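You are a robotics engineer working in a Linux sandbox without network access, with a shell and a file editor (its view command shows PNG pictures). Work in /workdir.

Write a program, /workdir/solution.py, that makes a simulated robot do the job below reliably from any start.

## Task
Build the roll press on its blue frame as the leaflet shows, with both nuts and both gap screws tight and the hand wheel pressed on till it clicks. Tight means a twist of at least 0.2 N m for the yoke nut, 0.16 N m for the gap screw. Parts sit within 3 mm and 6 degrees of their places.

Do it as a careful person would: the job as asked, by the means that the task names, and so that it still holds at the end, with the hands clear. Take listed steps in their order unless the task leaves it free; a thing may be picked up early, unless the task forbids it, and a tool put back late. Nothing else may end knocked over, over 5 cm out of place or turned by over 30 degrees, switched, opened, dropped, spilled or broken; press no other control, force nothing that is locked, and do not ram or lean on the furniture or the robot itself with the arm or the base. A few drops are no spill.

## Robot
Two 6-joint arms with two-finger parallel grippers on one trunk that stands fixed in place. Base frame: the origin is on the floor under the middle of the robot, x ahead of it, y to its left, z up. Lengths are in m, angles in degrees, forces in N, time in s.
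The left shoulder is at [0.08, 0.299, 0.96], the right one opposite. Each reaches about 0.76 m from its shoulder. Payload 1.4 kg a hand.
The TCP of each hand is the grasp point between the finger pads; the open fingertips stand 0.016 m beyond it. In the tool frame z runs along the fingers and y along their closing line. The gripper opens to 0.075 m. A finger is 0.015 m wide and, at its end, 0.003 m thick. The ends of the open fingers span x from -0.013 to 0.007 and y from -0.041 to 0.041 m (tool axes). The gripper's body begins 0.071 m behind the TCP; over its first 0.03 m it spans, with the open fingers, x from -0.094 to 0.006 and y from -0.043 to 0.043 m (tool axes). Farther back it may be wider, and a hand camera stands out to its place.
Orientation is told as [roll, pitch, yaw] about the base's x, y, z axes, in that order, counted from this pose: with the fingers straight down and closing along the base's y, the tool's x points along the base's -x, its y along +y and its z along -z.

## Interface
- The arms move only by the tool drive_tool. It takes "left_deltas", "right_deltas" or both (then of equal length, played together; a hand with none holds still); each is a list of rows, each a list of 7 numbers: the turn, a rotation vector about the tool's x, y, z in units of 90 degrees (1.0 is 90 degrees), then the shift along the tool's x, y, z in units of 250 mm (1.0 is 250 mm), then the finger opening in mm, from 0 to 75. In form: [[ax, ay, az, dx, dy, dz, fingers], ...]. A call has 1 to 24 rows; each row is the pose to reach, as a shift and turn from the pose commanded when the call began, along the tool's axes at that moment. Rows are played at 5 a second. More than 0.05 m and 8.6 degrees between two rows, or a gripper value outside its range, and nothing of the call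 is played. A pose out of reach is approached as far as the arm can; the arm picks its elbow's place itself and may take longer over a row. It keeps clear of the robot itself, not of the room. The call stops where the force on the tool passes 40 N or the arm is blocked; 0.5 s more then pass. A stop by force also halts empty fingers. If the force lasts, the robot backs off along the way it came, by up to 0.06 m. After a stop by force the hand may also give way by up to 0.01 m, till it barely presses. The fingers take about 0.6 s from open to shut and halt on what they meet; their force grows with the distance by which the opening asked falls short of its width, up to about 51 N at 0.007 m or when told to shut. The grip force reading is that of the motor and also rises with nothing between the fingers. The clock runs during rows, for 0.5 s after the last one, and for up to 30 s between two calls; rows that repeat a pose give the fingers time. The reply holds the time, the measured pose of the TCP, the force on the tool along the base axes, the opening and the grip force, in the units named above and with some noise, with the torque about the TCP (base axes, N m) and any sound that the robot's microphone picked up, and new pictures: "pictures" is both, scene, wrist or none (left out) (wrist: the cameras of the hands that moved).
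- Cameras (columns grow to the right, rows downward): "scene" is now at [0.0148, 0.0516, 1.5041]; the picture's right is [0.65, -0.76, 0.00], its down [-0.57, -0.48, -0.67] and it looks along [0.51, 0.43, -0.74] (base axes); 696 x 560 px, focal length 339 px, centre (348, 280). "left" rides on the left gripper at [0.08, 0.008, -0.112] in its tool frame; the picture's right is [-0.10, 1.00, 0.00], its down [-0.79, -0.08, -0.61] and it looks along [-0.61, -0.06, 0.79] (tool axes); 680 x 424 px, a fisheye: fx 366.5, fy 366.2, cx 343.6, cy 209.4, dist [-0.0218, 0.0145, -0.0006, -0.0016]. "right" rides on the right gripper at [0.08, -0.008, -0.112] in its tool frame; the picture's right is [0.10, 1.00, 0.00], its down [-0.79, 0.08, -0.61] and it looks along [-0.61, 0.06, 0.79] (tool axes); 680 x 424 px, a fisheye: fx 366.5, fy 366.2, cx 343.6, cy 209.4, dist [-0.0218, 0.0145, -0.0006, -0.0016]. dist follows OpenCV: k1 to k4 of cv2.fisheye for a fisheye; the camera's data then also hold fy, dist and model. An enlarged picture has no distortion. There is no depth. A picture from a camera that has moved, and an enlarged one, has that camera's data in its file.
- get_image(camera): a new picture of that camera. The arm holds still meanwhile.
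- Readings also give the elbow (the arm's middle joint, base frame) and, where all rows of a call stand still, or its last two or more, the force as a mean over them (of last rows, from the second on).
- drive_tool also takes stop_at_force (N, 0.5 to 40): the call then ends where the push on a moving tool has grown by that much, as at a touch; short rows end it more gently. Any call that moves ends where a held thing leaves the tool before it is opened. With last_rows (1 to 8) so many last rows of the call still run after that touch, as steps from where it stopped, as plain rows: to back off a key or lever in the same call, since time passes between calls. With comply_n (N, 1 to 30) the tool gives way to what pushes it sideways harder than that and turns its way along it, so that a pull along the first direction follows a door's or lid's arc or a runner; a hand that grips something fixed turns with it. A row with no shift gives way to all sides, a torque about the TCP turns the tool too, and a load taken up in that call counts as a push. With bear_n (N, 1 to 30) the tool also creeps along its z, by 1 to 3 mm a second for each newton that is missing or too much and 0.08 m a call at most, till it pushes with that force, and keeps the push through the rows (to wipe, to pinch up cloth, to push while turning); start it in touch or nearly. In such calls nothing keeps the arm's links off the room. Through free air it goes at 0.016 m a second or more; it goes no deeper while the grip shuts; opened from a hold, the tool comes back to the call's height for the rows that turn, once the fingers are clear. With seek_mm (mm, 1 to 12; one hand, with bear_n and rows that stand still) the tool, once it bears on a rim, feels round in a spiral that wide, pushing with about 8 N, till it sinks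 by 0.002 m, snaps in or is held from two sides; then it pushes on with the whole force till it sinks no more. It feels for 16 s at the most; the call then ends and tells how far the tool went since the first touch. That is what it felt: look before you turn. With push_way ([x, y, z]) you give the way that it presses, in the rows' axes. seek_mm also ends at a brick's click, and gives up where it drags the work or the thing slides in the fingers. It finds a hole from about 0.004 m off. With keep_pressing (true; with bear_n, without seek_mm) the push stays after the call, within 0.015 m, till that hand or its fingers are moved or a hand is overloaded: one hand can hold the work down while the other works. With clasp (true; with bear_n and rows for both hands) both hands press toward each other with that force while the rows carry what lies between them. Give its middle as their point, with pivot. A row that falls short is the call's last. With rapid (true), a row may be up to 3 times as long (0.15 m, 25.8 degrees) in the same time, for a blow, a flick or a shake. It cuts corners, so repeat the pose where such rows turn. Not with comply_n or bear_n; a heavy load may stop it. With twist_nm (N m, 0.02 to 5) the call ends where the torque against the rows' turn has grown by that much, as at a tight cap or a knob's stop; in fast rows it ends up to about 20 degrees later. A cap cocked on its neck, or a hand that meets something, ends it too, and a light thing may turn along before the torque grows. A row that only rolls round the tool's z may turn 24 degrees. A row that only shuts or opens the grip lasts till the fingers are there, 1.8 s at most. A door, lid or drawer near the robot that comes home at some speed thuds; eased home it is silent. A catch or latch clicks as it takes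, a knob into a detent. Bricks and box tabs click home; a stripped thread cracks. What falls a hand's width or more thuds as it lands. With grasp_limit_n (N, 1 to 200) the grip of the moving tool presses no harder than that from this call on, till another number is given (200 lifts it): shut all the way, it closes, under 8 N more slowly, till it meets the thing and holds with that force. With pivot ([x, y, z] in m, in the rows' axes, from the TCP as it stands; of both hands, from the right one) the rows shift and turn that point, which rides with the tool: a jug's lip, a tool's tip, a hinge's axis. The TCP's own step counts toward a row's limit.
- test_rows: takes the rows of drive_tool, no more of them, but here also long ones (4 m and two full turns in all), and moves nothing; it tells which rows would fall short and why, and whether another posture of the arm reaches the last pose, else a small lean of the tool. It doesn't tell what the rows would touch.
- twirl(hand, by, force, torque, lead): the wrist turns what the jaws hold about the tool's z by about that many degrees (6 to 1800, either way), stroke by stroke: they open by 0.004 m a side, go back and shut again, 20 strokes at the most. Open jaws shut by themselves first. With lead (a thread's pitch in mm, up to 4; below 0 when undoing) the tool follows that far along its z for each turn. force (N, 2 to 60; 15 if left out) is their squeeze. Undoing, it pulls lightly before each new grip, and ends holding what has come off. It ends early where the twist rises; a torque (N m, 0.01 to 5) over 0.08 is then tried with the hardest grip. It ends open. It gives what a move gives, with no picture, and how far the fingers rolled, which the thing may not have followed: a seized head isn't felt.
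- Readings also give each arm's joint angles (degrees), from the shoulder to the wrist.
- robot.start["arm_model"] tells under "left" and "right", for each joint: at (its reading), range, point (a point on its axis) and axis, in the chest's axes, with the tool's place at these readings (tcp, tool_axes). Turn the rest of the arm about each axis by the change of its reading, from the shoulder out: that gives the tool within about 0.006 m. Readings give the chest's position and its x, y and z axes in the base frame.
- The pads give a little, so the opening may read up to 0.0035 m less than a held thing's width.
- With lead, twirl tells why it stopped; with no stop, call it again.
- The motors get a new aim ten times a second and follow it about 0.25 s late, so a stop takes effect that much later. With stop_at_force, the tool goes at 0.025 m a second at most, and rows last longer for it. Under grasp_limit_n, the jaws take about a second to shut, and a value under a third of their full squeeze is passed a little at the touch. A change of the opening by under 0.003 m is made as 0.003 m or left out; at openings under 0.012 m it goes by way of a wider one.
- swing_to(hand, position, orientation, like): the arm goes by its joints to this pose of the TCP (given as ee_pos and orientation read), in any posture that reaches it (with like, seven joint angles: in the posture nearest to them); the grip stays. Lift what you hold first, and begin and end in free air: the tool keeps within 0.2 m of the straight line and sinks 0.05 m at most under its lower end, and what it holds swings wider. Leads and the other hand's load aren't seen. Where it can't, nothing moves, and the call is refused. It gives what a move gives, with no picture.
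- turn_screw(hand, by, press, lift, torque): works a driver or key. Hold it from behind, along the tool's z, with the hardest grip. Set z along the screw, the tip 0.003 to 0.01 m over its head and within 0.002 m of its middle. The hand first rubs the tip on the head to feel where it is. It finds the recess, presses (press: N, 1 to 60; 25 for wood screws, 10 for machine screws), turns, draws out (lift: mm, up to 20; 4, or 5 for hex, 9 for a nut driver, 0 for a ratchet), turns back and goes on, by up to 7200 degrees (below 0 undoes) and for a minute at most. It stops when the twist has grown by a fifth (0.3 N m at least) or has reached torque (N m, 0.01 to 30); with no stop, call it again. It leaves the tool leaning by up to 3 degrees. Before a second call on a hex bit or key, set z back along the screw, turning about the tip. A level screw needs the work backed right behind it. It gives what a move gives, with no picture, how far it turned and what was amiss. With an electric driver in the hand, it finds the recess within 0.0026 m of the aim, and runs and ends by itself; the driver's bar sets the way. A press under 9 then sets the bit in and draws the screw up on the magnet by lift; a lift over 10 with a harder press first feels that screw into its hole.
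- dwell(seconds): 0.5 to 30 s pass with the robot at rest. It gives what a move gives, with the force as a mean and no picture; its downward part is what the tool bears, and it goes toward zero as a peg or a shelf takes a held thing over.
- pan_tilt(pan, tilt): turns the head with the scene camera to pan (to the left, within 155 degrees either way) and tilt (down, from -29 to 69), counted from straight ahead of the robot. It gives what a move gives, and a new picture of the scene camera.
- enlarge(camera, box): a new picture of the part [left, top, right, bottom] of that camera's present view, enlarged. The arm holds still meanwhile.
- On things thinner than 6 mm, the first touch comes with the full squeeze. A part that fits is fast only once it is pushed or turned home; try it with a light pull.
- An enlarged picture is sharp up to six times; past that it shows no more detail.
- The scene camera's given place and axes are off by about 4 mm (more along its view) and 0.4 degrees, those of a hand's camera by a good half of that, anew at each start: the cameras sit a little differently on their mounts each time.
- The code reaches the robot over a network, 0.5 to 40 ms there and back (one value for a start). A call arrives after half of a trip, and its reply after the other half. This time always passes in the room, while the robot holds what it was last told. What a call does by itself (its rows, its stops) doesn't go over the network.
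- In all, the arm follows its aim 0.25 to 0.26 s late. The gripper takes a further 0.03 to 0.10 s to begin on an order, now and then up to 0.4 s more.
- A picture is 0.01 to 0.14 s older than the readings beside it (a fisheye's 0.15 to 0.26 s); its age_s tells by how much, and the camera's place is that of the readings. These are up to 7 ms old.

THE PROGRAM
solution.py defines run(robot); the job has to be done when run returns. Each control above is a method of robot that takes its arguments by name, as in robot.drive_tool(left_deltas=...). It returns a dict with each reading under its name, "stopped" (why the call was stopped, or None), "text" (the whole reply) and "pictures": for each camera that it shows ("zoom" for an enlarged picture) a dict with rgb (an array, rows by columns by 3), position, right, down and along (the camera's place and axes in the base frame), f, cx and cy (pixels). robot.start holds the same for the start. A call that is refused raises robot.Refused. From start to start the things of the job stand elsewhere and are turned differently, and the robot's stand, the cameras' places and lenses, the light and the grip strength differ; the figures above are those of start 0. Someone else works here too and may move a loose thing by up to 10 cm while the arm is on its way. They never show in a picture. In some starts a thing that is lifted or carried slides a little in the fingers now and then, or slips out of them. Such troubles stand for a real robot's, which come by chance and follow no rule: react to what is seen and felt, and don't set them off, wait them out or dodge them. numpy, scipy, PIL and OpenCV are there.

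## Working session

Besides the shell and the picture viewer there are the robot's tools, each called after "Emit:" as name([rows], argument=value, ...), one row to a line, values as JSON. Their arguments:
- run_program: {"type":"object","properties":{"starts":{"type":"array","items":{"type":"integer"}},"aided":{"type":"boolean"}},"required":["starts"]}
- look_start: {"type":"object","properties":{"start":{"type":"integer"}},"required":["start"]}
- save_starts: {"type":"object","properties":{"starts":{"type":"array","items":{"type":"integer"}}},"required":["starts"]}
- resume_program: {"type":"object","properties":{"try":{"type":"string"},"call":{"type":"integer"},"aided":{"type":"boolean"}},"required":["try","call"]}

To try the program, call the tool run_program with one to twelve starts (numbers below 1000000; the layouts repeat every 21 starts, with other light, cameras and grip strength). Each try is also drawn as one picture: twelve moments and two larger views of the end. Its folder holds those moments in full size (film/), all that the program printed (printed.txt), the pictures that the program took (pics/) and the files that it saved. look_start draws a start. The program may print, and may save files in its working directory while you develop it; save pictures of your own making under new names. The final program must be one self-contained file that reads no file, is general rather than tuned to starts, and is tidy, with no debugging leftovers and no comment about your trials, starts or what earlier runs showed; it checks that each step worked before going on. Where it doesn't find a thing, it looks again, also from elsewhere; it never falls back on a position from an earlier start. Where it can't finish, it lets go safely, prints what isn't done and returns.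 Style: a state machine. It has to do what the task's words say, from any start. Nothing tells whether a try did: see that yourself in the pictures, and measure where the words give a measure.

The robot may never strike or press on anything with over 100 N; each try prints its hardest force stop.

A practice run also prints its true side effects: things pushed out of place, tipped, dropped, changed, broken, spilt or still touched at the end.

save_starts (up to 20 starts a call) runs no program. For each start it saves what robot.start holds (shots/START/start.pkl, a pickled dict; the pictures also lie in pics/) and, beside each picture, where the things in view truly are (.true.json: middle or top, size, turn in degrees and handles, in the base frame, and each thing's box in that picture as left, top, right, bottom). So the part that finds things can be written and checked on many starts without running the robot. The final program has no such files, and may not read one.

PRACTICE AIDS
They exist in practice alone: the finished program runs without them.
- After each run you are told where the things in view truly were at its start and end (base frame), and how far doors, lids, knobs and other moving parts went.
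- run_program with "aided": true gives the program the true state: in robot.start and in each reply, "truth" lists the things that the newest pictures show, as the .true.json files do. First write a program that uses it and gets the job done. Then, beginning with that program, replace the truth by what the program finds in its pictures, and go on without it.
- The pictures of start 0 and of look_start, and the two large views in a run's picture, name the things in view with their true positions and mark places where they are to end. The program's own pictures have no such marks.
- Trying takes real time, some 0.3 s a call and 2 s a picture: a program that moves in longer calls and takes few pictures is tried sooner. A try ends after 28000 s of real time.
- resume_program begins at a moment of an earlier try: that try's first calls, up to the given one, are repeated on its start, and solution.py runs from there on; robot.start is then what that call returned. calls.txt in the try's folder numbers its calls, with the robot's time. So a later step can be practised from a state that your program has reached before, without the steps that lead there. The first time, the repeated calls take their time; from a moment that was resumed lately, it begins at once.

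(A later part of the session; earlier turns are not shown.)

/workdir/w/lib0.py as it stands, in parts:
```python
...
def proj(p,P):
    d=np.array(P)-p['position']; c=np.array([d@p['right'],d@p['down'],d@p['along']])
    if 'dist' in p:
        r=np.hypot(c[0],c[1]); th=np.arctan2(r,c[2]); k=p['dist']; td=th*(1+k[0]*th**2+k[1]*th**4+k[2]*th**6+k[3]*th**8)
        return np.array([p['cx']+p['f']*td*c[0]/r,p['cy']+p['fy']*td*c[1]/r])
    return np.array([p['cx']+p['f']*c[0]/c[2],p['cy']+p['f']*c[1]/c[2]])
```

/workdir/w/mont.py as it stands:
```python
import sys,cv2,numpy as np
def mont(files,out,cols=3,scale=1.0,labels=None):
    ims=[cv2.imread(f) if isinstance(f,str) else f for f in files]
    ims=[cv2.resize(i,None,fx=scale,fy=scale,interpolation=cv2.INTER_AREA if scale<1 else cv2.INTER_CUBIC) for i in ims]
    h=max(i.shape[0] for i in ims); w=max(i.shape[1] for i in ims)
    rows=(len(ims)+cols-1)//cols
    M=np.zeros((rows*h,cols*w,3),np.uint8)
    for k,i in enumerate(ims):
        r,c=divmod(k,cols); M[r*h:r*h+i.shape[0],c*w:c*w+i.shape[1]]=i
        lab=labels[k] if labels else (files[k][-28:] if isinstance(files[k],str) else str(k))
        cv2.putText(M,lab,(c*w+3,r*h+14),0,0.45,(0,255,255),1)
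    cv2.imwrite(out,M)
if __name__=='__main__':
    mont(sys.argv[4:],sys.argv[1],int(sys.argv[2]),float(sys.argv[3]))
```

```bash
mkdir -p /workdir/src; cd /workdir; cat > src/a_geom.py <<'E'
import cv2
import numpy as np
from scipy.spatial.transform import Rotation

MM = 0.001
DEG = np.pi / 180
EX, EY, EZ = np.eye(3)


# ---------------------------------------------------------------- poses

def unit(v):
    v = np.asarray(v, float)
    return v / np.maximum(np.linalg.norm(v, axis=-1, keepdims=True), 1e-12)


def norm(v):
    return float(np.linalg.norm(v))


def rot(v):
    return cv2.Rodrigues(np.array(v, float))[0]


def rotvec(R):
    return Rotation.from_matrix(R).as_rotvec()


def pose(p=(0, 0, 0), R=None):
    T = np.eye(4)
    T[:3, 3] = p
    if R is not None:
        T[:3, :3] = R
    return T


def inv(T):
    return pose(-T[:3, :3].T @ T[:3, 3], T[:3, :3].T)


def apply(T, P):
    return np.asarray(P, float) @ T[:3, :3].T + T[:3, 3]


def step_pose(T, d):
    """T moved by the shift d[:3] and the turn d[3:], both in its own axes."""
    return T @ pose(d[:3], rot(d[3:]))


def pose_step(A, B):
    """The step that takes A to B."""
    D = inv(A) @ B
    return np.r_[D[:3, 3], rotvec(D[:3, :3])]


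def blend(A, B, s):
    return step_pose(A, s * pose_step(A, B))


def shifted(T, v):
    return pose(v) @ T


def turned(T, point, turn):
    """T turned by the rotation vector `turn` about a line through `point`."""
    return pose(point, rot(turn)) @ pose(-np.asarray(point)) @ T


def heading(T):
    return float(np.arctan2(T[1, 0] - T[0, 1], T[0, 0] + T[1, 1]))


def wrap(a, period=2 * np.pi):
    return (a + period / 2) % period - period / 2


def skew(v):
    return np.array([[0, -v[2], v[1]], [v[2], 0, -v[0]], [-v[1], v[0], 0.0]])
E
cat > src/b_shape.py <<'E'
# ---------------------------------------------------------------- shapes

class Shape:
    """A union of convex solids, given in mm, with sample points on their edges."""

    def __init__(self, spacing):
        self.spacing = spacing
        self.solids = []
        self.rows = []
        self.corners = []

    def _count(self, length):
        return max(1, int(length / self.spacing + 0.513))

    def _sample(self, P, T, n1, n2, radius, colour, tube=0):
        n = len(P)
        full = [np.broadcast_to(np.asarray(a, float), (n, 3)) for a in (P, T, n1, n2)]
        tail = np.broadcast_to([0, COLOURS.index(colour), tube, len(self.solids)], (n, 4)).astype(float)
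        tail[:, 0] = radius
        self.rows.append(np.hstack(full + [tail]))

    def _edge(self, a, b, n1, n2, radius, colour):
        length = norm(b - a)
        along = (b - a) / length
        trim = min(0.2 * length, 0.5 + radius)
        n = self._count(length)
        s = trim + (length - 2 * trim) * (np.arange(n) + 0.5) / n
        inward = radius * (n1 + n2) / (1 + n1 @ n2)
        self._sample(a + s[:, None] * along - inward, along, n1, n2, radius, colour)

    def hull(self, low, high, colour, radius=0.0, edges=True):
        """The convex solid between two polygons whose corners correspond."""
        low, high = np.asarray(low, float), np.asarray(high, float)
        middle = (low.mean(0) + high.mean(0)) / 2
        n = len(low)

        def face(a, b, c):
            normal = unit(np.cross(b - a, c - a))
            return normal if normal @ (a - middle) > 0 else -normal

        caps = [face(*low[:3]), face(*high[:3])]
        sides = [face(low[i], low[(i + 1) % n], high[i]) for i in range(n)]
        for i in range(n if edges else 0):
            j = (i + 1) % n
            self._edge(low[i], low[j], caps[0], sides[i], radius, colour)
            self._edge(high[i], high[j], caps[1], sides[i], radius, colour)
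            self._edge(low[i], high[i], sides[i - 1], sides[i], radius, colour)
        normals = np.array(caps + sides)
        corners = np.vstack([low, high])
        self.solids.append((normals, (corners @ normals.T).max(0)))
        self.corners.append(corners)

    def prism(self, outline, z0, z1, colour, radius=0.0, edges=True, axes=(0, 1, 2)):
        ends = []
        for z in (z0, z1):
            P = np.zeros((len(outline), 3))
            P[:, list(axes)] = np.c_[outline, np.full(len(outline), z)]
            ends.append(P)
        self.hull(*ends, colour, radius, edges)

    def box(self, x, y, z, colour, radius=0.0, edges=True):
        outline = [(x[0], y[0]), (x[1], y[0]), (x[1], y[1]), (x[0], y[1])]
        self.prism(outline, min(z), max(z), colour, radius, edges)

    def ring(self, centre, axis, r, cap, side, colour, arc=(0, 360)):
        """A circular edge between faces whose normals are given as (outward, axial)."""
        axis = np.asarray(axis, float)
        u = np.roll(np.abs(axis), 1)
        v = np.cross(np.abs(axis), u)
        n = max(6, self._count(1.3 * r * (arc[1] - arc[0]) * DEG))
        a = (arc[0] + (arc[1] - arc[0]) * (np.arange(n) + 0.5) / n)[:, None] * DEG
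        out = np.cos(a) * u + np.sin(a) * v
        normals = [unit(k[0] * out + k[1] * axis) for k in (cap, side)]
        self._sample(centre + r * out, np.cross(axis, out), *normals, 0.0, colour)

    def rod(self, base, axis, length, r, colour, chamfer=(0, 0), edges=True):
        """A cylinder from `base` along one of the axes, with chamfered ends."""
        base, axis = np.asarray(base, float), np.asarray(axis, float)
        if edges:
            for at, c, sign in ((0, chamfer[0], -1), (length, chamfer[1], 1)):
                self.ring(base + at * axis, axis, r - c, (0, sign), (1, sign * (c > 0)), colour)
                if c > 0:
                    self.ring(base + (at - sign * c) * axis, axis, r, (1, sign), (1, 0), colour)
            n = self._count(length)
            s = chamfer[0] + (length - sum(chamfer)) * (np.arange(n) + 0.5) / n
            for side in (-1, 1):
                self._sample(base + s[:, None] * axis, axis, axis, axis, r, colour, side)
        u = np.roll(np.abs(axis), 1)
        a = np.arange(12)[:, None] * 30 * DEG
        rim = (r - 0.3 * max(chamfer)) * (np.cos(a) * u + np.sin(a) * np.cross(axis, u))
        self.hull(base + rim, base + length * axis + rim, colour, edges=False)

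    def done(self):
        """Convert to metres and drop the samples that lie on or in another solid."""
        self.normals = np.vstack([n for n, _ in self.solids])
        self.offsets = np.concatenate([d for _, d in self.solids]) * MM
        self.first = np.cumsum([0] + [len(d) for _, d in self.solids[:-1]])
        self.corners = [c * MM for c in self.corners]
        self.cloud = np.vstack(self.corners)
        self.middle = (self.cloud.min(0) + self.cloud.max(0)) / 2
        self.size = np.linalg.norm(self.cloud - self.middle, axis=1).max()
        rows = np.vstack(self.rows) if self.rows else np.zeros((0, 16))
        rows[:, :3] *= MM
        rows[:, 12] *= MM
        depth = self.depths(rows[:, :3] + rows[:, 12:13] * unit(rows[:, 6:9] + rows[:, 9:12]) * (rows[:, 14:15] == 0))
        own = rows[:, 15].astype(int)[:, None] == np.arange(len(self.solids))
        rows = rows[(np.where(own, 1, depth).min(1) > 0.11 * MM) | (rows[:, 14] != 0)]
        self.P, self.T, self.n1, self.n2 = (rows[:, i:i + 3] for i in (0, 3, 6, 9))
        self.radius, self.colour, self.tube = rows[:, 12], rows[:, 13].astype(int), rows[:, 14]
        return self

    def depths(self, P):
        """For each point and solid: about how far outside the point lies (below 0: inside)."""
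        if len(P) == 0:
            return np.zeros((0, len(self.solids)))
        return np.maximum.reduceat(P @ self.normals.T - self.offsets, self.first, axis=1)

    def crossings(self, eye, P, grow):
        """Where the rays from `eye` (0) through the points (1) enter each solid; inf if they miss."""
        slope = (P - eye) @ self.normals.T
        room = self.offsets + grow - self.normals @ eye
        t = room / np.where(np.abs(slope) < 1e-12, 1e-12, slope)
        enter = np.maximum.reduceat(np.where(slope < 0, t, 0), self.first, axis=1)
        leave = np.minimum.reduceat(np.where(slope < 0, np.inf, t), self.first, axis=1)
        return np.where(enter < leave, enter, np.inf)

    def hides(self, eye, P, grow):
        return self.crossings(eye, P, grow).min(1) < 1

    def outline(self, eye):
        """The edge points seen from `eye`: place, tangent, outward normal, colour, and whether on a contour."""
        view = unit(eye - self.P)
        f1, f2 = (self.n1 * view).sum(1), (self.n2 * view).sum(1)
        tube = self.tube != 0
        contour = tube | ((f1 > 0) != (f2 > 0))
        crease = ~tube & (f1 > 0.12) & (f2 > 0.12)
        side = unit(np.cross(self.T, view))
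        sign = np.where(tube, self.tube, np.sign((side * (self.n1 + self.n2)).sum(1)))
        side *= sign[:, None]
        toward = eye - self.P
        toward -= self.T * (toward * self.T).sum(1)[:, None]
        lean = np.clip(self.radius / np.maximum(np.linalg.norm(toward, axis=1), 1e-6), 0, 1)[:, None]
        out = np.where(contour[:, None], side * np.sqrt(1 - lean ** 2) + unit(toward) * lean, unit(self.n1 + self.n2))
        P = self.P + self.radius[:, None] * out
        index = np.flatnonzero(contour | crease)
        probe = P[index] + 0.45 * MM * out[index] + 0.3 * MM * view[index]
        probe += (0.45 * self.radius[index] * ~tube[index])[:, None] * out[index]
        index = index[~self.hides(eye, probe, -0.1 * MM)]
        return P[index], self.T[index], side[index], self.colour[index], contour[index], index
E
cat > src/c_models.py <<'E'
COLOURS = ["blue", "bronze", "yellow", "red", "white", "black", "green", "steel"]


def mirrored(a, b):
    return [(a, b), (-b, -a)]


def polygon(n, r, centre=(0, 0), start=0.0):
    a = (start + np.arange(n) * 360 / n) * DEG
    return np.c_[np.cos(a), np.sin(a)] * r + centre
E
cat > w/pm.py <<'E'
# parametric models (development)
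from dev import *
def frame(d):
    s=Shape(2.5)
    s.box((-d['bx'],d['bx']),(-d['by'],d['by']),(0,d['bz']),'blue',d['br'])
    for y in mirrored(d['py0'],d['py1']):
        s.box((-d['px1'],d['px1']),y,(d['bz'],d['sill']),'blue',d['pr'])
        for x in mirrored(d['px0'],d['px1']):
            s.box(x,y,(d['sill'],d['pz']),'blue',d['pr'])
    for sx in (-1,1):
        for sy in (-1,1):
            if sx!=sy: s.rod((sx*d['sx'],sy*d['sy'],d['pz']),EZ,d['stud']-d['pz'],d['studr'],'steel',(0,1))
            else: s.rod((sx*d['sx'],sy*d['sy'],d['pz']),EZ,d['pin']-d['pz'],d['pinr'],'steel',(0,d['pinc']))
            s.rod((sx*d['kx'],sy*d['ky'],d['kz']),EZ,d['kpin']-d['kz'],d['kr'],'steel',(0,d['kc']))
            s.prism(polygon(6,d['hr'],(sx*d['hx'],sy*d['hy']),0),d['bz'],d['hz'],'steel')
    for x in mirrored(d['kx0'],d['kx1']):
        s.box(x,(-d['kw'],d['kw']),(d['bz'],d['kz']),'blue',d['kbr'])
    return s.done()
FRAME=dict(bx=70,by=105,bz=14,br=1.5,py0=57,py1=75,px0=16,px1=34,sill=30,pz=104,pr=1.,sx=25,sy=66,stud=126,studr=4,pin=115,pinr=4,pinc=1.5,kx=46,ky=11,kz=36,kpin=45,kr=3,kc=1.2,hr=7.5,hx=58,hy=93,hz=18,kx0=37,kx1=55,kw=22,kbr=1)
def bearing(d,h,top,bottom):
    s=Shape(1.2); a,w,g=d['a'],d['w'],d['g']
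    for x in mirrored(g,a): s.box(x,(-w,w),(0,h),'bronze',d['r'])
    s.box((-g,g),(-w,w),(g if bottom else 0,h-g if top else h),'bronze',edges=False)
    for sy in (-1,1):
        if top: s.ring(np.array([0,sy*w,h]),EY,g,(0,sy),(-1,0),'bronze',(100,260))
        else: s._edge(np.array([-g,sy*w,h]),np.array([g,sy*w,h]),EZ,sy*EY,d['r'],'bronze')
        if bottom: s.ring(np.array([0,sy*w,0.]),EY,g,(0,sy),(-1,0),'bronze',(-80,80))
        else: s._edge(np.array([-g,sy*w,0.]),np.array([g,sy*w,0.]),-EZ,sy*EY,d['r'],'bronze')
    s.solids.append(s.solids[-1])
    for x in mirrored(a,d['l']):
        for y in mirrored(d['f'],w): s.box(x,y,(0,h),'bronze',d['r'])
    return s.done()
BEAR=dict(a=15.5,w=12.5,g=7.3,l=19.5,f=9.5,r=0.3,h1=18,h2=34)
E
cat > w/dev.py <<'E'
import glob,os,pickle,json,sys
for _f in sorted(glob.glob('/workdir/src/*.py')): exec(compile(open(_f).read(),_f,'exec'))
np.set_printoptions(precision=3,suppress=True,linewidth=170)
sys.path.insert(0,'/workdir/w')
from mont import mont
def loadpic(f):
    f=f[:-4] if f.endswith('.png') else f
    p=pickle.load(open(f+'.pkl','rb')) if os.path.exists(f+'.pkl') else json.load(open(f+'.json'))
    p['rgb']=cv2.imread(f+'.png')[:,:,::-1].copy(); return p
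def draw(view,items,flip=False,scale=1,crop=None,pad=25):
    im=cv2.resize(view.rgb[:,:,::-1],None,fx=scale,fy=scale,interpolation=cv2.INTER_CUBIC).copy(); allu=[]
    for sh,T in items:
        P,_,_,col,cont,_=sh.outline(apply(inv(T),view.T[:3,3]))
        u=(view.project(apply(T,P))+.5)*scale-.5; allu.append(u)
        for q,c in zip(u,cont):
            if np.abs(q).max()<5000: cv2.circle(im,(int(q[0]*16),int(q[1]*16)),10,(0,255,0) if c else (255,0,255),-1,cv2.LINE_AA,4)
    if crop:
        u=allu[0]; a=np.maximum(u.min(0)-pad,0).astype(int); b=(u.max(0)+pad).astype(int); im=im[a[1]:b[1],a[0]:b[0]]
    return im[::-1,::-1].copy() if flip else im
E
cat > src/d_vision.py <<'E'
# ---------------------------------------------------------------- pictures

class View:
    """A picture with its camera; `T` is the camera's pose in whatever frame the caller works in."""

    def __init__(self, picture, T=None):
        self.rgb = np.ascontiguousarray(picture["rgb"])
        axes = np.array([picture[k] for k in ("right", "down", "along")], float).T
        self.told = pose(picture["position"], Rotation.from_matrix(axes).as_matrix())
        self.T = self.told if T is None else T
        self.f = np.array([picture["f"], picture.get("fy", picture["f"])], float)
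        self.centre = np.array([picture["cx"], picture["cy"]], float) - 0.5
        self.dist = picture.get("dist")
        self.extent = np.array(self.rgb.shape[1::-1])
        self.cache = {}

    def at(self, T):
        other = View.__new__(View)
        other.__dict__.update(self.__dict__, T=T)
        return other

    def project(self, P):
        C = apply(inv(self.T), P)
        if self.dist is None:
            return C[..., :2] / np.maximum(C[..., 2:], 1e-3) * self.f + self.centre
        r = np.maximum(np.linalg.norm(C[..., :2], axis=-1, keepdims=True), 1e-9)
        a = np.arctan2(r, C[..., 2:])
        bent = a * np.polyval(np.r_[np.asarray(self.dist)[::-1], 1], np.minimum(a, 1.4) ** 2)
        return C[..., :2] / r * bent * self.f + self.centre

    def rays(self, uv):
        xy = (np.asarray(uv, float) - self.centre) / self.f
        if self.dist is None:
            return unit(np.concatenate([xy, np.ones_like(xy[..., :1])], -1)) @ self.T[:3, :3].T
        bent = np.maximum(np.linalg.norm(xy, axis=-1, keepdims=True), 1e-9)
        a = bent
        for _ in range(5):
            a = bent / np.polyval(np.r_[np.asarray(self.dist)[::-1], 1], a ** 2)
        return np.concatenate([xy / bent * np.sin(a), np.cos(a)], -1) @ self.T[:3, :3].T

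    def on_level(self, uv, z):
        d = self.rays(uv)
        return self.T[:3, 3] + d * (z - self.T[2, 3]) / np.minimum(d[..., 2:], -1e-3)

    def inside(self, uv, margin=0):
        return ((uv >= margin) & (uv <= self.extent - 1 - margin)).all(-1)

    def smooth(self, blur):
        if blur not in self.cache:
            self.cache[blur] = cv2.GaussianBlur(self.rgb.astype(np.float32), (0, 0), blur)
        return self.cache[blur]


def sample(image, uv):
    flat = uv.reshape(len(uv), -1, 2).astype(np.float32)
    values = cv2.remap(image, flat, None, cv2.INTER_LINEAR, borderMode=cv2.BORDER_REPLICATE)
    return values.reshape(uv.shape[:-1] + image.shape[2:])


def ramp(x, low, high):
    return np.clip((x - low) / (high - low), 0, 1)


def likeness(rgb, colour):
    """How much each pixel looks like the named material, from 0 to 1."""
    r, g, b = np.moveaxis(rgb, -1, 0)
    total = r + g + b + 20
    if colour == "blue":
        return ramp((b - 0.65 * r - 0.35 * g) / total, 0.09, 0.17)
    if colour == "bronze":
        return ramp((r - b) / total, 0.09, 0.17) * ramp(g / (r + 5), 0.33, 0.43)
    if colour == "yellow":
        return ramp((g - b) / total, 0.13, 0.23) * ramp((r - g) / total, -0.04, 0.0)
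    if colour == "red":
        return ramp((r - 1.7 * g) / total, 0.03, 0.13) * ramp((g - b) / total, 0.14, 0.09)
    if colour == "green":
        return ramp((g - 0.75 * r - 0.25 * b) / total, 0.05, 0.1) * ramp((g - b) / total, -0.01, 0.02)
    grey = ramp((rgb.max(-1) - rgb.min(-1)) / total, 0.16, 0.1)
    if colour == "white":
        return grey * ramp(total, 200, 300)
    if colour == "black":
        return grey * ramp(total, 300, 200)
    return np.ones_like(total)


class Fit:
    """A fitted pose with its information matrix and the share of the outline that the pictures confirm."""

    def __init__(self, T, info, share, count):
        self.T, self.info, self.share, self.count = T, info, share, count


def seen_edges(shape, T, view, blockers):
    """The shape's outline in a picture: points, pixels, outward normals, colours, contour flags."""
    eye = view.T[:3, 3]
    P, along, side, colour, contour, index = shape.outline(apply(inv(T), eye))
    world = apply(T, P)
    uv = view.project(world)
    tangent = view.project(apply(T, P + 1e-4 * along)) - uv
    across = view.project(apply(T, P + 1e-4 * side)) - uv
    keep = view.inside(uv, 4) & (np.linalg.norm(tangent, axis=1) > 0.25 * np.linalg.norm(across, axis=1))
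    for other, place, grow in blockers:
        if keep.any():
            back = inv(place)
            keep[keep] = ~other.hides(apply(back, eye), apply(back, world[keep]), grow)
    normal = unit(tangent[:, ::-1] * [1, -1])
    normal *= np.sign((normal * across).sum(1))[:, None]
    return P[keep], uv[keep], normal[keep], colour[keep], contour[keep], index[keep]


def edge_strength(view, uv, normal, colour, contour, reach):
    """The strength of a fitting edge at steps along each normal, and those steps in pixels."""
    pitch = max(0.5, reach / 12)
    steps = np.arange(-np.ceil(reach / pitch) - 4, np.ceil(reach / pitch) + 5) * pitch
    lanes = np.array([-1.5, 0, 1.5])[:, None, None] * max(1, pitch) * (normal[:, ::-1] * [1, -1])[:, None, None, :]
    where = uv[:, None, None, :] + lanes + steps[:, None] * normal[:, None, None, :]
    profile = sample(view.smooth(0.7 if pitch < 1 else 1.5), where).mean(1)
    change = profile[:, 2:] - profile[:, :-2]
    grey = change.mean(-1, keepdims=True)
    level = profile[:, 1:-1].mean(-1) + 40
    strength = np.sqrt(3 * grey[..., 0] ** 2 + 4 * ((change - grey) ** 2).sum(-1)) / level / min(2 * pitch, 2.0)
    for c in np.unique(colour):
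        rows = colour == c
        like = likeness(profile[rows], COLOURS[c])
        strength[rows, 3:-3] *= 0.1 + 0.9 * cv2.blur(like, (3, 1))[:, :-8]
    return strength[:, 3:-3], steps[4:-4]


def nearest_edges(view, uv, normal, colour, contour, reach):
    """For each point the offset of the likeliest edge along its normal, and a weight for it."""
    strength, steps = edge_strength(view, uv, normal, colour, contour, reach)
    mid = strength[:, 1:-1]
    peak = (mid >= strength[:, :-2]) & (mid > strength[:, 2:])
    merit = np.sqrt(mid) * peak * np.exp(-0.5 * (steps[1:-1] / (0.6 * reach)) ** 2)
    k = merit.argmax(1)
    rows = np.arange(len(k))
    a, b, c = (strength[rows, k + i] for i in range(3))
    offset = steps[k + 1] + (steps[1] - steps[0]) * np.clip(0.5 * (a - c) / np.minimum(a - 2 * b + c, -1e-9), -0.5, 0.5)
    weight = ramp(b, 0.03, 0.16) * peak[rows, k] * np.where(contour, 1.0, 0.25)
    return offset, weight


def pixel_slopes(view, T, P, normal):
    """How the points move along their normals with a step of the pose."""
    uv = view.project(apply(T, P))
    J = np.stack([((view.project(apply(T, P + 1e-5 * e)) - uv) * normal).sum(1) * 1e5 for e in np.eye(3)], 1)
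    return np.hstack([J, np.cross(P, J)])


def spread(shift_mm, turn_deg):
    """An information matrix from standard deviations."""
    return np.diag(np.r_[np.broadcast_to(shift_mm, 3) * MM, np.broadcast_to(turn_deg, 3) * DEG] ** -2.0)


def fit_pose(shape, T0, info0, views, blockers=(), reach=8.0, start=None):
    """Lay the shape's outline on the edges in the views, with the prior pose T0; reach is in pixels."""
    T = T0 if start is None else start
    reaches = [r for r in (32, 20, 13, 8, 5) if r < 0.8 * reach]
    info, share, count = info0, 0.0, 0
    for r in [reach] + reaches + [3.0, 2.5]:
        found = []
        for view in views:
            P, uv, normal, colour, contour, _ = seen_edges(shape, T, view, blockers)
            if len(P):
                offset, weight = nearest_edges(view, uv, normal, colour, contour, r)
                found.append((pixel_slopes(view, T, P, normal), offset, weight, contour))
        if not found:
            return Fit(T0, info0, 0.0, 0)
        J, offset, weight, contour = (np.concatenate(x) for x in zip(*found))
        scale = max(0.6, r / 5)
        prior = pose_step(T0, T)
        d = np.zeros(6)
        for k in (2.5, 1.8, 1.3, 1.0, 1.0):
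            w = weight / (1 + ((offset - J @ d) / (k * scale)) ** 2) ** 2 / (3 * scale) ** 2
            info = info0 + J.T @ (J * w[:, None])
            d = np.linalg.solve(info, J.T @ (w * offset) - info0 @ prior)
        T = step_pose(T, d)
        good = (np.abs(offset - J @ d) < 1.3) & (weight > 0.3) & contour
        share, count = good.sum() / max(contour.sum(), 1), int(good.sum())
    return Fit(T, info, share, count)


def best_slide(view, things, blockers, reach):
    """The shift of the picture, in pixels, that lays the outlines of (shape, pose) best on its edges."""
    found = [seen_edges(shape, T, view, blockers) for shape, T in things]
    uv, normal, colour, contour = (np.concatenate([f[i] for f in found]) for i in (1, 2, 3, 4))
    if contour.sum() < 8:
        return np.zeros(2), 0.0
    pick = np.flatnonzero(contour)[::max(1, int(contour.sum()) // 400)]
    uv, normal, colour = uv[pick], normal[pick], colour[pick]
    pitch = max(1.0, reach / 30)
    image = view.smooth(round(0.6 * pitch + 0.4, 1))
    axis = np.arange(-reach, reach + pitch / 2, pitch)
    grid = np.stack(np.meshgrid(axis, axis), -1).reshape(-1, 2)
    inner, outer = (sample(image, (uv + s * (pitch + 1) * normal)[:, None] + grid) for s in (-1, 1))
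    merit = np.minimum(np.abs(inner - outer).sum(-1) / (inner.sum(-1) + outer.sum(-1) + 120), 0.12) / 0.12
    for c in np.unique(colour):
        rows = colour == c
        like = likeness(inner[rows], COLOURS[c])
        merit[rows] = like * (0.7 * merit[rows] + 0.3 * (1 - likeness(outer[rows], COLOURS[c])))
    merit = merit.mean(0) * (1 - 0.08 * (grid ** 2).sum(1) / reach ** 2)
    return grid[merit.argmax()], float(merit.max())


def slid(view, T, shift):
    """The pose T swung about the camera so that it appears shifted by so many pixels."""
    at = np.clip(view.project(T[:3, 3]), 0, view.extent)
    return turned(T, view.T[:3, 3], np.cross(view.rays(at), view.rays(at + shift)))
E
cat > w/t1.py <<'E'
from pm import *
import time
S=frame(FRAME); print(len(S.P),len(S.normals))
D='runs/008_start1/'
T=pose([.5986,.0142,.74]); ims=[]
v=View(loadpic(D+'s4')); t=time.time(); f=fit_pose(S,T,spread(10,3),[v]); print(time.time()-t,f.share,f.count,f.T[:3,3],rotvec(f.T[:3,:3])/DEG); T=f.T
ims.append(draw(v,[(S,T)],scale=1.5,crop=1))
for n in ['fr1_0','fr2_0']:
    v=View(loadpic(D+n)); t=time.time(); s,m=best_slide(v,[(S,T)],[],90); print(s,m,time.time()-t); f=fit_pose(S,T,spread(10,5),[v],reach=30,start=slid(v,T,s)); print(f.share,f.count,pose_step(v.T,T@inv(f.T)@v.T)/np.r_[[MM]*3,[DEG]*3])
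    ims.append(draw(v,[(S,f.T)],True))
mont(ims,'w/m1.png',3)
E
python3 w/t1.py
```

```text
2236 198
0.0568387508392334 0.7923156801661475 763 [0.601 0.015 0.737] [0.388 0.322 0.304]
[-6. 30.] 0.4176905091232724 0.2727370262145996
0.49217002237136465 440 [-24.19   -5.18    5.16    1.261   4.442  -0.896]
[-36. -30.] 0.44839849181175234 0.3624401092529297
0.42783505154639173 249 [10.238 -7.352  6.381 -2.499  0.319  1.374]
```

View /workdir/w/m1.png

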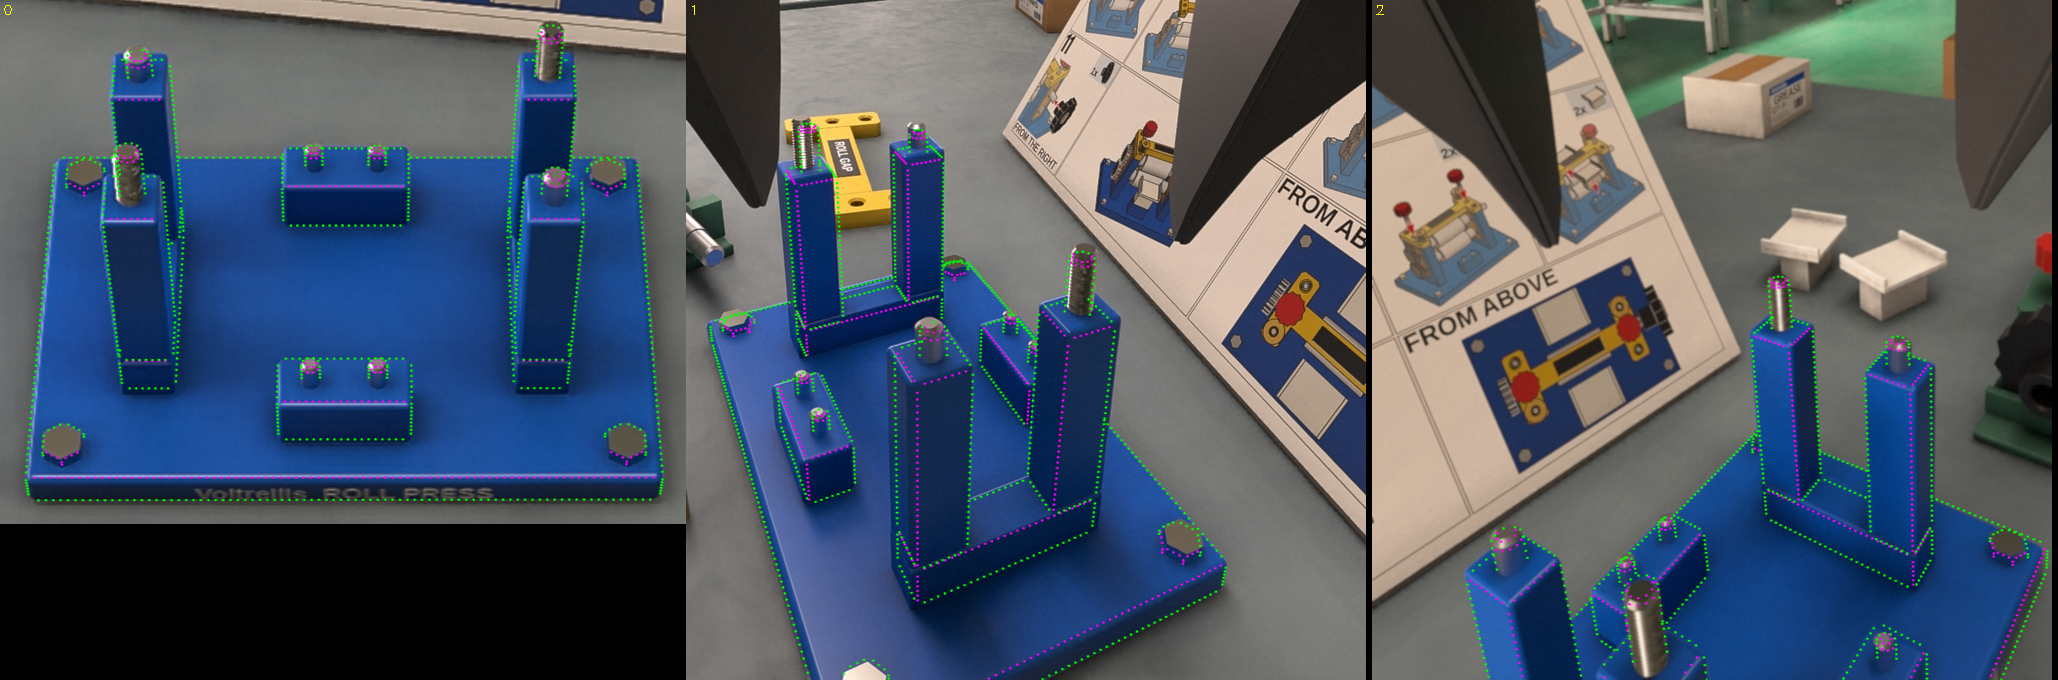

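```bash
cd /workdir; cat > src/e_arm.py <<'E'
# ---------------------------------------------------------------- arm geometry

SIDE = {"left": 1, "right": -1}
JOINT_RANGE = np.array([[-148, 173], [-88, 118], [2, 175], [-88, 88], [2, 178], [-118, 118]]) * DEG
UPPER_ARM, FOREARM, FOREARM_BEND = 0.264, float(np.hypot(0.245, 0.06)), float(np.arctan2(0.06, 0.245))
TOOL_LEVEL = np.array([[0, 0, 1.0], [0, 1, 0], [-1, 0, 0]])
TOOL_DOWN = np.diag([-1.0, 1, -1])


def shoulder(hand):
    return np.array([0.06, 0.3 * SIDE[hand], 0.96])


def links(hand, q):
    """The frames of the six joints and of the tool, and the joints' axes."""
    s = SIDE[hand]
    chain = [(shoulder(hand), -s * EZ, q[0]), ((0.02, 0, 0), EY, q[1]), ((0, 0, 0.264), EY, q[2] - np.pi / 2),
             ((0.245, 0, 0.06), EY, q[3]), ((0.074, 0, 0), s * EZ, q[4] - np.pi / 2), ((0, 0, 0), -s * EX, q[5])]
    T, frames, axes = np.eye(4), [], []
    for p, axis, angle in chain:
        T = T @ pose(p, rot(axis * angle))
        frames.append(T)
        axes.append(T[:3, :3] @ axis)
    return frames + [T @ pose((0.1663, 0, -0.044), TOOL_LEVEL)], np.array(axes)


def forward(hand, q):
    return links(hand, q)[0][-1]


def jacobian(hand, q):
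    frames, axes = links(hand, q)
    arms = frames[-1][:3, 3] - np.array([f[:3, 3] for f in frames[:-1]])
    return np.hstack([np.cross(axes, arms), axes]).T


def inverse(hand, T):
    """The joint angles for a tool pose, and the distance from shoulder to wrist that it takes."""
    s = SIDE[hand]
    wrist = apply(T, (-0.044, 0, -0.1663)) - shoulder(hand)
    swing = np.arctan2(wrist[1], wrist[0])
    M = rot(-swing * EZ) @ T[:3, :3] @ TOOL_LEVEL.T
    pitch = np.arctan2(-M[2, 0], M[0, 0])
    u, v = np.hypot(*wrist[:2]) - 0.02 - 0.074 * np.cos(pitch), wrist[2] + 0.074 * np.sin(pitch)
    span = float(np.hypot(u, v))
    inner = np.arccos(np.clip((UPPER_ARM ** 2 + FOREARM ** 2 - span ** 2) / (2 * UPPER_ARM * FOREARM), -1, 1))
    lift = np.arctan2(u, v) - np.arccos(np.clip((UPPER_ARM ** 2 + span ** 2 - FOREARM ** 2) / (2 * UPPER_ARM * span), -1, 1))
    elbow = np.pi - inner + FOREARM_BEND
    q = [-s * swing, lift, elbow, pitch - lift - elbow + np.pi / 2,
         np.pi / 2 + s * np.arcsin(np.clip(M[1, 0], -1, 1)), -s * np.arctan2(-M[1, 2], M[1, 1])]
    return np.array(q), span


def tool_axes(tilt, bearing):
    """Fingers leaning by `tilt` from straight down toward the direction `bearing`, closing level."""
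    return rot(bearing * EZ) @ rot(-tilt * EY) @ TOOL_DOWN


def read_pose(reply, hand):
    R = Rotation.from_euler("xyz", reply[hand + "_orientation"], degrees=True).as_matrix()
    return pose(reply[hand + "_ee_pos"], R @ TOOL_DOWN)


def told_orientation(T):
    return Rotation.from_matrix(T[:3, :3] @ TOOL_DOWN).as_euler("xyz", degrees=True).tolist()
E
cat > w/xlib.py <<'E'
import pickle
LOG=[]
class X:
    def __init__(s,robot,hand): s.robot=robot; s.hand=hand; s.cmd=None; s.g=75
    def note(s,tag,r,**k):
        s.r=r; s.T=read_pose(r,s.hand)
        LOG.append(dict(tag=tag,hand=s.hand,cmd=s.cmd.copy(),T=s.T,r={a:b for a,b in r.items() if a!='pictures'},**k)); return r
    def swing(s,T,tag='swing'):
        r=s.robot.swing_to(hand=s.hand,position=T[:3,3].tolist(),orientation=told_orientation(T)); s.cmd=T.copy(); return s.note(tag,r)
    def go(s,T,tag='go',g=None,step=.02,hold=0,**k):
        if g is not None: s.g=g
        d=pose_step(s.cmd,T); n=int(max(norm(d[:3])/step,norm(d[3:])/(6*DEG)))+1
        rows=[]
        for i in list(range(1,n+1))+[n]*hold:
            e=d*i/n; rows.append([*(e[3:]/(90*DEG)),*(e[:3]/.25),s.g])
        r=s.robot.drive_tool(**{s.hand+'_deltas':[[float(x) for x in w] for w in rows]},**k); s.cmd=T.copy(); return s.note(tag,r)
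    def dwell(s,t,tag='dwell'): return s.note(tag,s.robot.dwell(seconds=t))
    def zoom(s,name,box):
        r=s.robot.enlarge(camera=s.hand,box=[int(b) for b in box]); save(name,r); s.note('pic',r,name=name) if s.hand+'_ee_pos' in r else LOG.append(dict(tag='pic',hand=s.hand,name=name,cmd=s.cmd.copy(),T=s.T,r=LOG[-1]['r']))
    def full(s,name):
        r=s.robot.get_image(camera=s.hand); save(name,r,s.hand); LOG.append(dict(tag='pic',hand=s.hand,name=name,cmd=s.cmd.copy(),T=s.T,r=LOG[-1]['r'])); return r
def save(name,r,cam='zoom'):
    cv2.imwrite(name+'.png',r['pictures'][cam]['rgb'][:,:,::-1])
    p=r['pictures'][cam]; pickle.dump({k:v for k,v in p.items() if k!='rgb'},open(name+'.pkl','wb'))
def dump(): pickle.dump(LOG,open('log.pkl','wb'))
E
cat src/*.py w/xlib.py > solution.py; cat >> solution.py <<'E'
def run(robot):
    try: main(robot)
    finally: dump()
def main(robot):
    L=X(robot,'left'); R=X(robot,'right')
    T=pose([.56,.08,.90],tool_axes(35*DEG,0))
    L.swing(pose([.50,.10,.95],tool_axes(30*DEG,0))); L.go(T)
    for i in range(4): L.dwell(1)
    L.dwell(5)
    k=0
    for ax in range(3):
        for sgn,n in ((1,8),(-1,16),(1,8)):
            for i in range(n):
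                L.go(shifted(L.cmd,np.eye(3)[ax]*sgn*.002),'step%d'%ax)
                if i%4==3: L.zoom('a%02d'%k,[160,0,520,300]); k+=1
    rng=np.random.default_rng(0); k=0
    for A in (L,R):
        n=0
        if A is R: R.swing(pose([.45,-.10,.97],tool_axes(30*DEG,0)))
        while n<16:
            p=np.array([.56,.014+.05*SIDE[A.hand],.92])+rng.uniform(-1,1,3)*[.08,.09,.03]
            az=np.arctan2(.014-p[1],.72-p[0])+rng.uniform(-.5,.5); tilt=rng.uniform(15,45)*DEG
            T=pose(p,tool_axes(tilt,az)@rot(rng.uniform(-.3,.3)*EZ)); q,sp=inverse(A.hand,T)
            if sp>.506 or (np.minimum(q-JOINT_RANGE[:,0],JOINT_RANGE[:,1]-q)<.1).any(): continue
            A.go(shifted(T,[0,0,.012]),'pose',step=.03,hold=2); A.zoom('b%02d'%k,[130,0,550,320]); k+=1; n+=1
        A.swing(pose([.25,.5*SIDE[A.hand],1.02],tool_axes(0,.5*SIDE[A.hand])))
    for i,(pan,tilt) in enumerate([(0,52),(20,45),(-20,60)]):
        v=View(robot.pan_tilt(pan=pan,tilt=tilt)['pictures']['scene']); u=v.project([.6,.014,.78])
        save('s%d'%i,robot.enlarge(camera='scene',box=[int(u[0]-58),int(u[1]-46),int(u[0]+58),int(u[1]+47)]))
E
```

```text
(no output)
```

Emit:
run_program(starts=[1], aided=true)

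```text
start 1: the program ran to its end; ended at 161 s after 200 calls; force stops 0; side effects: none; picture: runs/009_start1/film.png
truly, at the start (base frame, m): lower roll middle [0.434, 0.224, 0.771], turned 15.0 degrees; long-ended upper roll middle [0.506, 0.233, 0.771], turned 15.0 degrees; press yoke middle [0.638, 0.264, 0.746], turned -101.0 degrees; half bearing middle [0.472, 0.091, 0.749], turned -104.0 degrees; double bearing middle [0.465, -0.071, 0.757], turned -78.0 degrees; half bearing middle [0.394, -0.081, 0.749], turned -93.0 degrees; feed table middle [0.732, -0.252, 0.758], turned -81.0 degrees; half bearing middle [0.475, 0.01, 0.749], turned -109.0 degrees; double bearing middle [0.397, -0.028, 0.757], turned -98.0 degrees; half bearing middle [0.456, -0.202, 0.749], turned -96.0 degrees; feed table middle [0.663, -0.248, 0.758], turned -111.0 degrees; yoke nut middle [0.391, -0.188, 0.749], turned -104.0 degrees; gap screw middle [0.565, -0.272, 0.77], turned -87.0 degrees; yoke nut middle [0.427, -0.329, 0.749], turned -60.0 degrees; gap screw middle [0.568, -0.332, 0.77], turned -87.0 degrees; hand wheel middle [0.54, -0.173, 0.776], turned -1.0 degrees
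truly, at the end (base frame, m): lower roll middle [0.434, 0.224, 0.771], turned 15.0 degrees; long-ended upper roll middle [0.506, 0.233, 0.771], turned 15.0 degrees; press yoke middle [0.638, 0.264, 0.746], turned -101.0 degrees; half bearing middle [0.472, 0.091, 0.749], turned -104.0 degrees; double bearing middle [0.465, -0.071, 0.757], turned -78.0 degrees; half bearing middle [0.394, -0.081, 0.749], turned -93.0 degrees; feed table middle [0.732, -0.252, 0.758], turned -81.0 degrees; half bearing middle [0.475, 0.01, 0.749], turned -109.0 degrees; double bearing middle [0.397, -0.028, 0.757], turned -98.0 degrees; half bearing middle [0.456, -0.202, 0.749], turned -96.0 degrees; feed table middle [0.663, -0.248, 0.758], turned -111.0 degrees; yoke nut middle [0.391, -0.188, 0.749], turned -104.0 degrees; gap screw middle [0.565, -0.272, 0.77], turned -87.0 degrees; yoke nut middle [0.427, -0.329, 0.749], turned -60.0 degrees; gap screw middle [0.568, -0.332, 0.77], turned -87.0 degrees; hand wheel middle [0.54, -0.173, 0.776], turned -1.0 degrees
```

```bash
cd /workdir; cat > w/t2.py <<'E'
from dev import *
L=pickle.load(open('runs/009_start1/log.pkl','rb'))
for e in L[:60]+L[87:125]:
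    if e['tag']=='pic': continue
    h=e['hand']; qc=inverse(h,e['cmd'])[0]; qm=inverse(h,e['T'])[0]
    print(e['tag'],e['r']['t'],np.round(e['cmd'][:3,3]*1000),np.round(e['T'][:3,3]*1000,1),np.round((qm-qc)/DEG,2),e['r'][h+'_ft_force'])
print(L[3]['r'].keys())
E
python3 w/t2.py | sed 's/  */ /g' | awk 'NR<=30 || (NR>40 && NR%2==0)'
```

```text
swing 1.0 [500. 100. 950.] [478.7 108.1 937.7] [-0.51 -0.31 1.8 3.89 -1.72 2.19] [-1.7, 2.4, -2.4]
go 2.5 [560. 80. 900.] [550.5 81.5 901.7] [-0.16 -0.99 0.61 2.04 -1.32 0.87] [-2.6, 1.5, -1.5]
dwell 4.0 [560. 80. 900.] [552.9 81.3 903.5] [-0.1 -0.88 0.21 1.85 -0.88 0.63] [-2.7, 1.5, -0.2]
dwell 5.5 [560. 80. 900.] [553.1 81.3 903.6] [-0.1 -0.92 0.31 1.71 -0.84 0.61] [-2.7, 1.3, 0.0]
dwell 7.1 [560. 80. 900.] [553.2 81.2 903.7] [-0.09 -0.89 0.22 1.76 -0.84 0.61] [-2.7, 0.7, -0.3]
dwell 8.6 [560. 80. 900.] [553.4 81.1 903.8] [-0.09 -0.83 0.1 1.82 -0.84 0.61] [-2.5, 1.5, -0.9]
dwell 14.1 [560. 80. 900.] [553.9 80.9 904.2] [-0.08 -0.79 -0.03 1.82 -0.8 0.6 ] [-2.3, 1.0, 0.7]
step0 14.8 [562. 80. 900.] [554.6 80.7 904.8] [-0. -1.22 0.61 1.51 -0.75 0.73] [-3.3, 1.8, -1.0]
step0 15.6 [564. 80. 900.] [558.1 78.9 905.7] [ 0.12 -1.1 0.37 1.22 -0.67 0.8 ] [-3.3, 2.3, -0.4]
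step0 16.3 [566. 80. 900.] [560.1 78.7 905.6] [ 0.14 -1.31 0.85 0.73 -0.67 0.76] [-2.5, 2.0, -1.0]
step0 17.0 [568. 80. 900.] [562.2 78.5 905.7] [ 0.18 -1.46 1.17 0.38 -0.57 0.75] [-3.2, 2.0, -1.1]
step0 17.8 [570. 80. 900.] [564.7 77.5 906.8] [ 0.26 -1.48 1.04 0.31 -0.55 0.75] [-3.8, 1.6, 0.1]
step0 18.5 [572. 80. 900.] [567.9 76.3 906.5] [ 0.33 -1.36 1.03 -0.11 -0.48 0.74] [-3.4, 1.7, -0.9]
step0 19.3 [574. 80. 900.] [570.1 75.3 907.6] [ 0.45 -1.53 1.21 -0.39 -0.35 0.84] [-4.2, 2.6, -1.1]
step0 20.0 [576. 80. 900.] [572. 74.5 908.3] [ 0.5 -1.78 1.59 -0.78 -0.43 0.81] [-3.3, 1.8, -0.5]
step0 20.8 [574. 80. 900.] [572. 74.6 908.3] [ 0.39 -1.26 0.66 -0.4 -0.48 0.72] [-2.5, 0.4, -0.8]
step0 21.5 [572. 80. 900.] [571.9 74.7 908.4] [ 0.3 -0.87 -0. -0.24 -0.49 0.62] [-1.2, 0.4, -0.9]
step0 22.2 [570. 80. 900.] [571.7 74.8 908.3] [ 0.2 -0.41 -0.78 0.06 -0.55 0.53] [0.7, -1.1, 0.6]
step0 22.9 [568. 80. 900.] [570.1 75. 906.3] [ 0.17 0.07 -1.31 0.44 -0.55 0.51] [1.5, -1.0, 0.9]
step0 23.7 [566. 80. 900.] [568.1 75.6 902.8] [ 0.09 0.64 -1.7 0.78 -0.66 0.33] [1.9, -1.3, 0.7]
step0 24.5 [564. 80. 900.] [562.9 77.6 895.9] [ 0.05 1.05 -1.3 1.2 -0.66 0.28] [2.9, -1.6, 1.5]
step0 25.2 [562. 80. 900.] [559.2 79.1 890.9] [-0.01 1.4 -1.03 1.34 -0.7 0.25] [3.4, -1.6, 0.2]
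step0 25.9 [560. 80. 900.] [558.3 79.1 889.8] [-0.08 1.91 -1.74 1.73 -0.77 0.16] [3.3, -2.2, 0.3]
step0 26.7 [558. 80. 900.] [555.4 80.5 884.8] [-0.18 2.25 -1.35 1.54 -0.84 0.03] [4.1, -2.6, 0.3]
step0 27.4 [556. 80. 900.] [552.8 81.2 884.4] [-0.22 2.14 -1.1 1.49 -0.85 -0.06] [3.4, -1.3, 0.0]
step0 28.2 [554. 80. 900.] [552. 81.6 884.9] [-0.31 2.26 -1.36 1.52 -0.87 -0.16] [2.9, -1.4, 0.6]
step0 28.9 [552. 80. 900.] [550.2 82.5 883.8] [-0.4 2.37 -1.32 1.49 -0.86 -0.21] [3.5, -1.2, -0.3]
step0 29.7 [550. 80. 900.] [548.6 82.9 884.3] [-0.45 2.29 -1.25 1.39 -0.85 -0.27] [2.4, -0.6, -0.2]
step0 30.4 [548. 80. 900.] [546.8 83.3 884. ] [-0.52 2.28 -1.14 1.25 -0.94 -0.42] [3.9, -1.2, -0.9]
step0 31.1 [546. 80. 900.] [545.4 81.9 885.2] [-0.4 2.42 -1.61 1.49 -0.89 -0.42] [3.6, -2.2, -0.9]
step1 40.0 [560. 86. 900.] [558.6 82.2 901.9] [ 0.33 -0.24 0.04 0.02 -0.17 0.63] [-2.5, 0.8, -0.1]
step1 41.5 [560. 90. 900.] [559.9 85.9 901.9] [ 0.38 0.12 -0.56 0.27 0.13 0.76] [0.8, -0.8, 0.5]
step1 43.0 [560. 94. 900.] [561.1 89. 901.8] [ 0.48 0.59 -1.37 0.7 0.37 0.86] [1.6, -0.9, 0.8]
step1 44.5 [560. 94. 900.] [559.9 92.3 898.7] [ 0.21 0.58 -0.84 0.69 0.25 0.52] [1.3, -0.1, -0.1]
step1 46.0 [560. 90. 900.] [559.1 90.7 898.6] [-0.02 0.1 0.03 0.24 0.08 0.24] [-0.6, 0.3, 0.3]
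step2 63.1 [560. 80. 904.] [558.9 75.2 900. ] [ 0.44 0.75 -0.54 0.22 -0.04 0.72] [1.2, -0.8, 0.2]
step2 64.5 [560. 80. 908.] [559. 75.3 900.2] [ 0.42 0.85 0.15 -0.58 -0.05 0.7 ] [0.9, 0.1, -0.3]
step2 66.0 [560. 80. 912.] [557. 76.6 899.3] [ 0.39 0.87 1.03 -0.93 -0.09 0.65] [-0.9, 1.1, -1.3]
step2 67.5 [560. 80. 916.] [557.5 76.2 903.2] [ 0.4 1.01 0.81 -0.85 -0.08 0.66] [-1.4, 0.3, -1.9]
step2 69.0 [560. 80. 912.] [557.5 76.4 903.4] [ 0.38 0.92 0.01 0.04 -0.09 0.64] [-0.4, -0.3, -1.0]
step2 70.5 [560. 80. 908.] [557.6 76.5 903.4] [ 0.38 0.87 -0.82 0.94 -0.04 0.73] [0.4, 0.0, -0.2]
step2 72.0 [560. 80. 904.] [557.2 76.8 902.4] [ 0.39 0.69 -1.2 1.51 0. 0.66] [2.3, -1.9, 1.0]
step2 73.4 [560. 80. 900.] [557.4 76.6 899.5] [ 0.39 0.61 -1.26 1.55 0. 0.72] [1.4, -1.9, 0.9]
step2 74.9 [560. 80. 896.] [557.1 77. 896.7] [ 0.37 0.44 -1.24 1.7 -0.01 0.69] [1.7, -2.3, 0.3]
step2 76.4 [560. 80. 892.] [558.5 76.9 895.1] [ 0.31 0.25 -1.31 1.5 -0.01 0.62] [1.7, -1.0, 0.2]
step2 77.9 [560. 80. 888.] [557.2 77.1 890.2] [ 0.35 0.14 -0.99 1.51 -0.03 0.62] [0.5, -1.8, 0.6]
step2 79.5 [560. 80. 884.] [559.1 76.3 890.6] [ 0.34 -0.04 -1.49 1.63 -0.02 0.63] [1.2, -0.9, 0.8]
step2 81.0 [560. 80. 888.] [559.3 76.4 890.6] [ 0.32 0.16 -0.92 0.85 -0.03 0.61] [0.4, -0.9, 0.7]
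step2 82.4 [560. 80. 892.] [559.4 76.6 890.6] [ 0.29 0.31 -0.26 0.04 -0.04 0.59] [-0.8, -0.6, -0.9]
step2 84.0 [560. 80. 896.] [559.3 76.6 890.7] [ 0.3 0.42 0.44 -0.77 -0.04 0.6 ] [-2.1, 0.2, -1.3]
dict_keys(['stopped', 'text', 't', 'left_ee_pos', 'left_orientation', 'left_ft_force', 'left_mean force', 'left_ft_torque', 'left_grip_width', 'left_finger_force', 'left_joint angles', 'left_elbow', 'right_ee_pos', 'right_orientation', 'right_ft_force', 'right_mean force', 'right_ft_torque', 'right_grip_width', 'right_finger_force', 'right_joint angles', 'right_elbow', 'chest position', 'chest axes', 'head pan, tilt', 'truth'])
```

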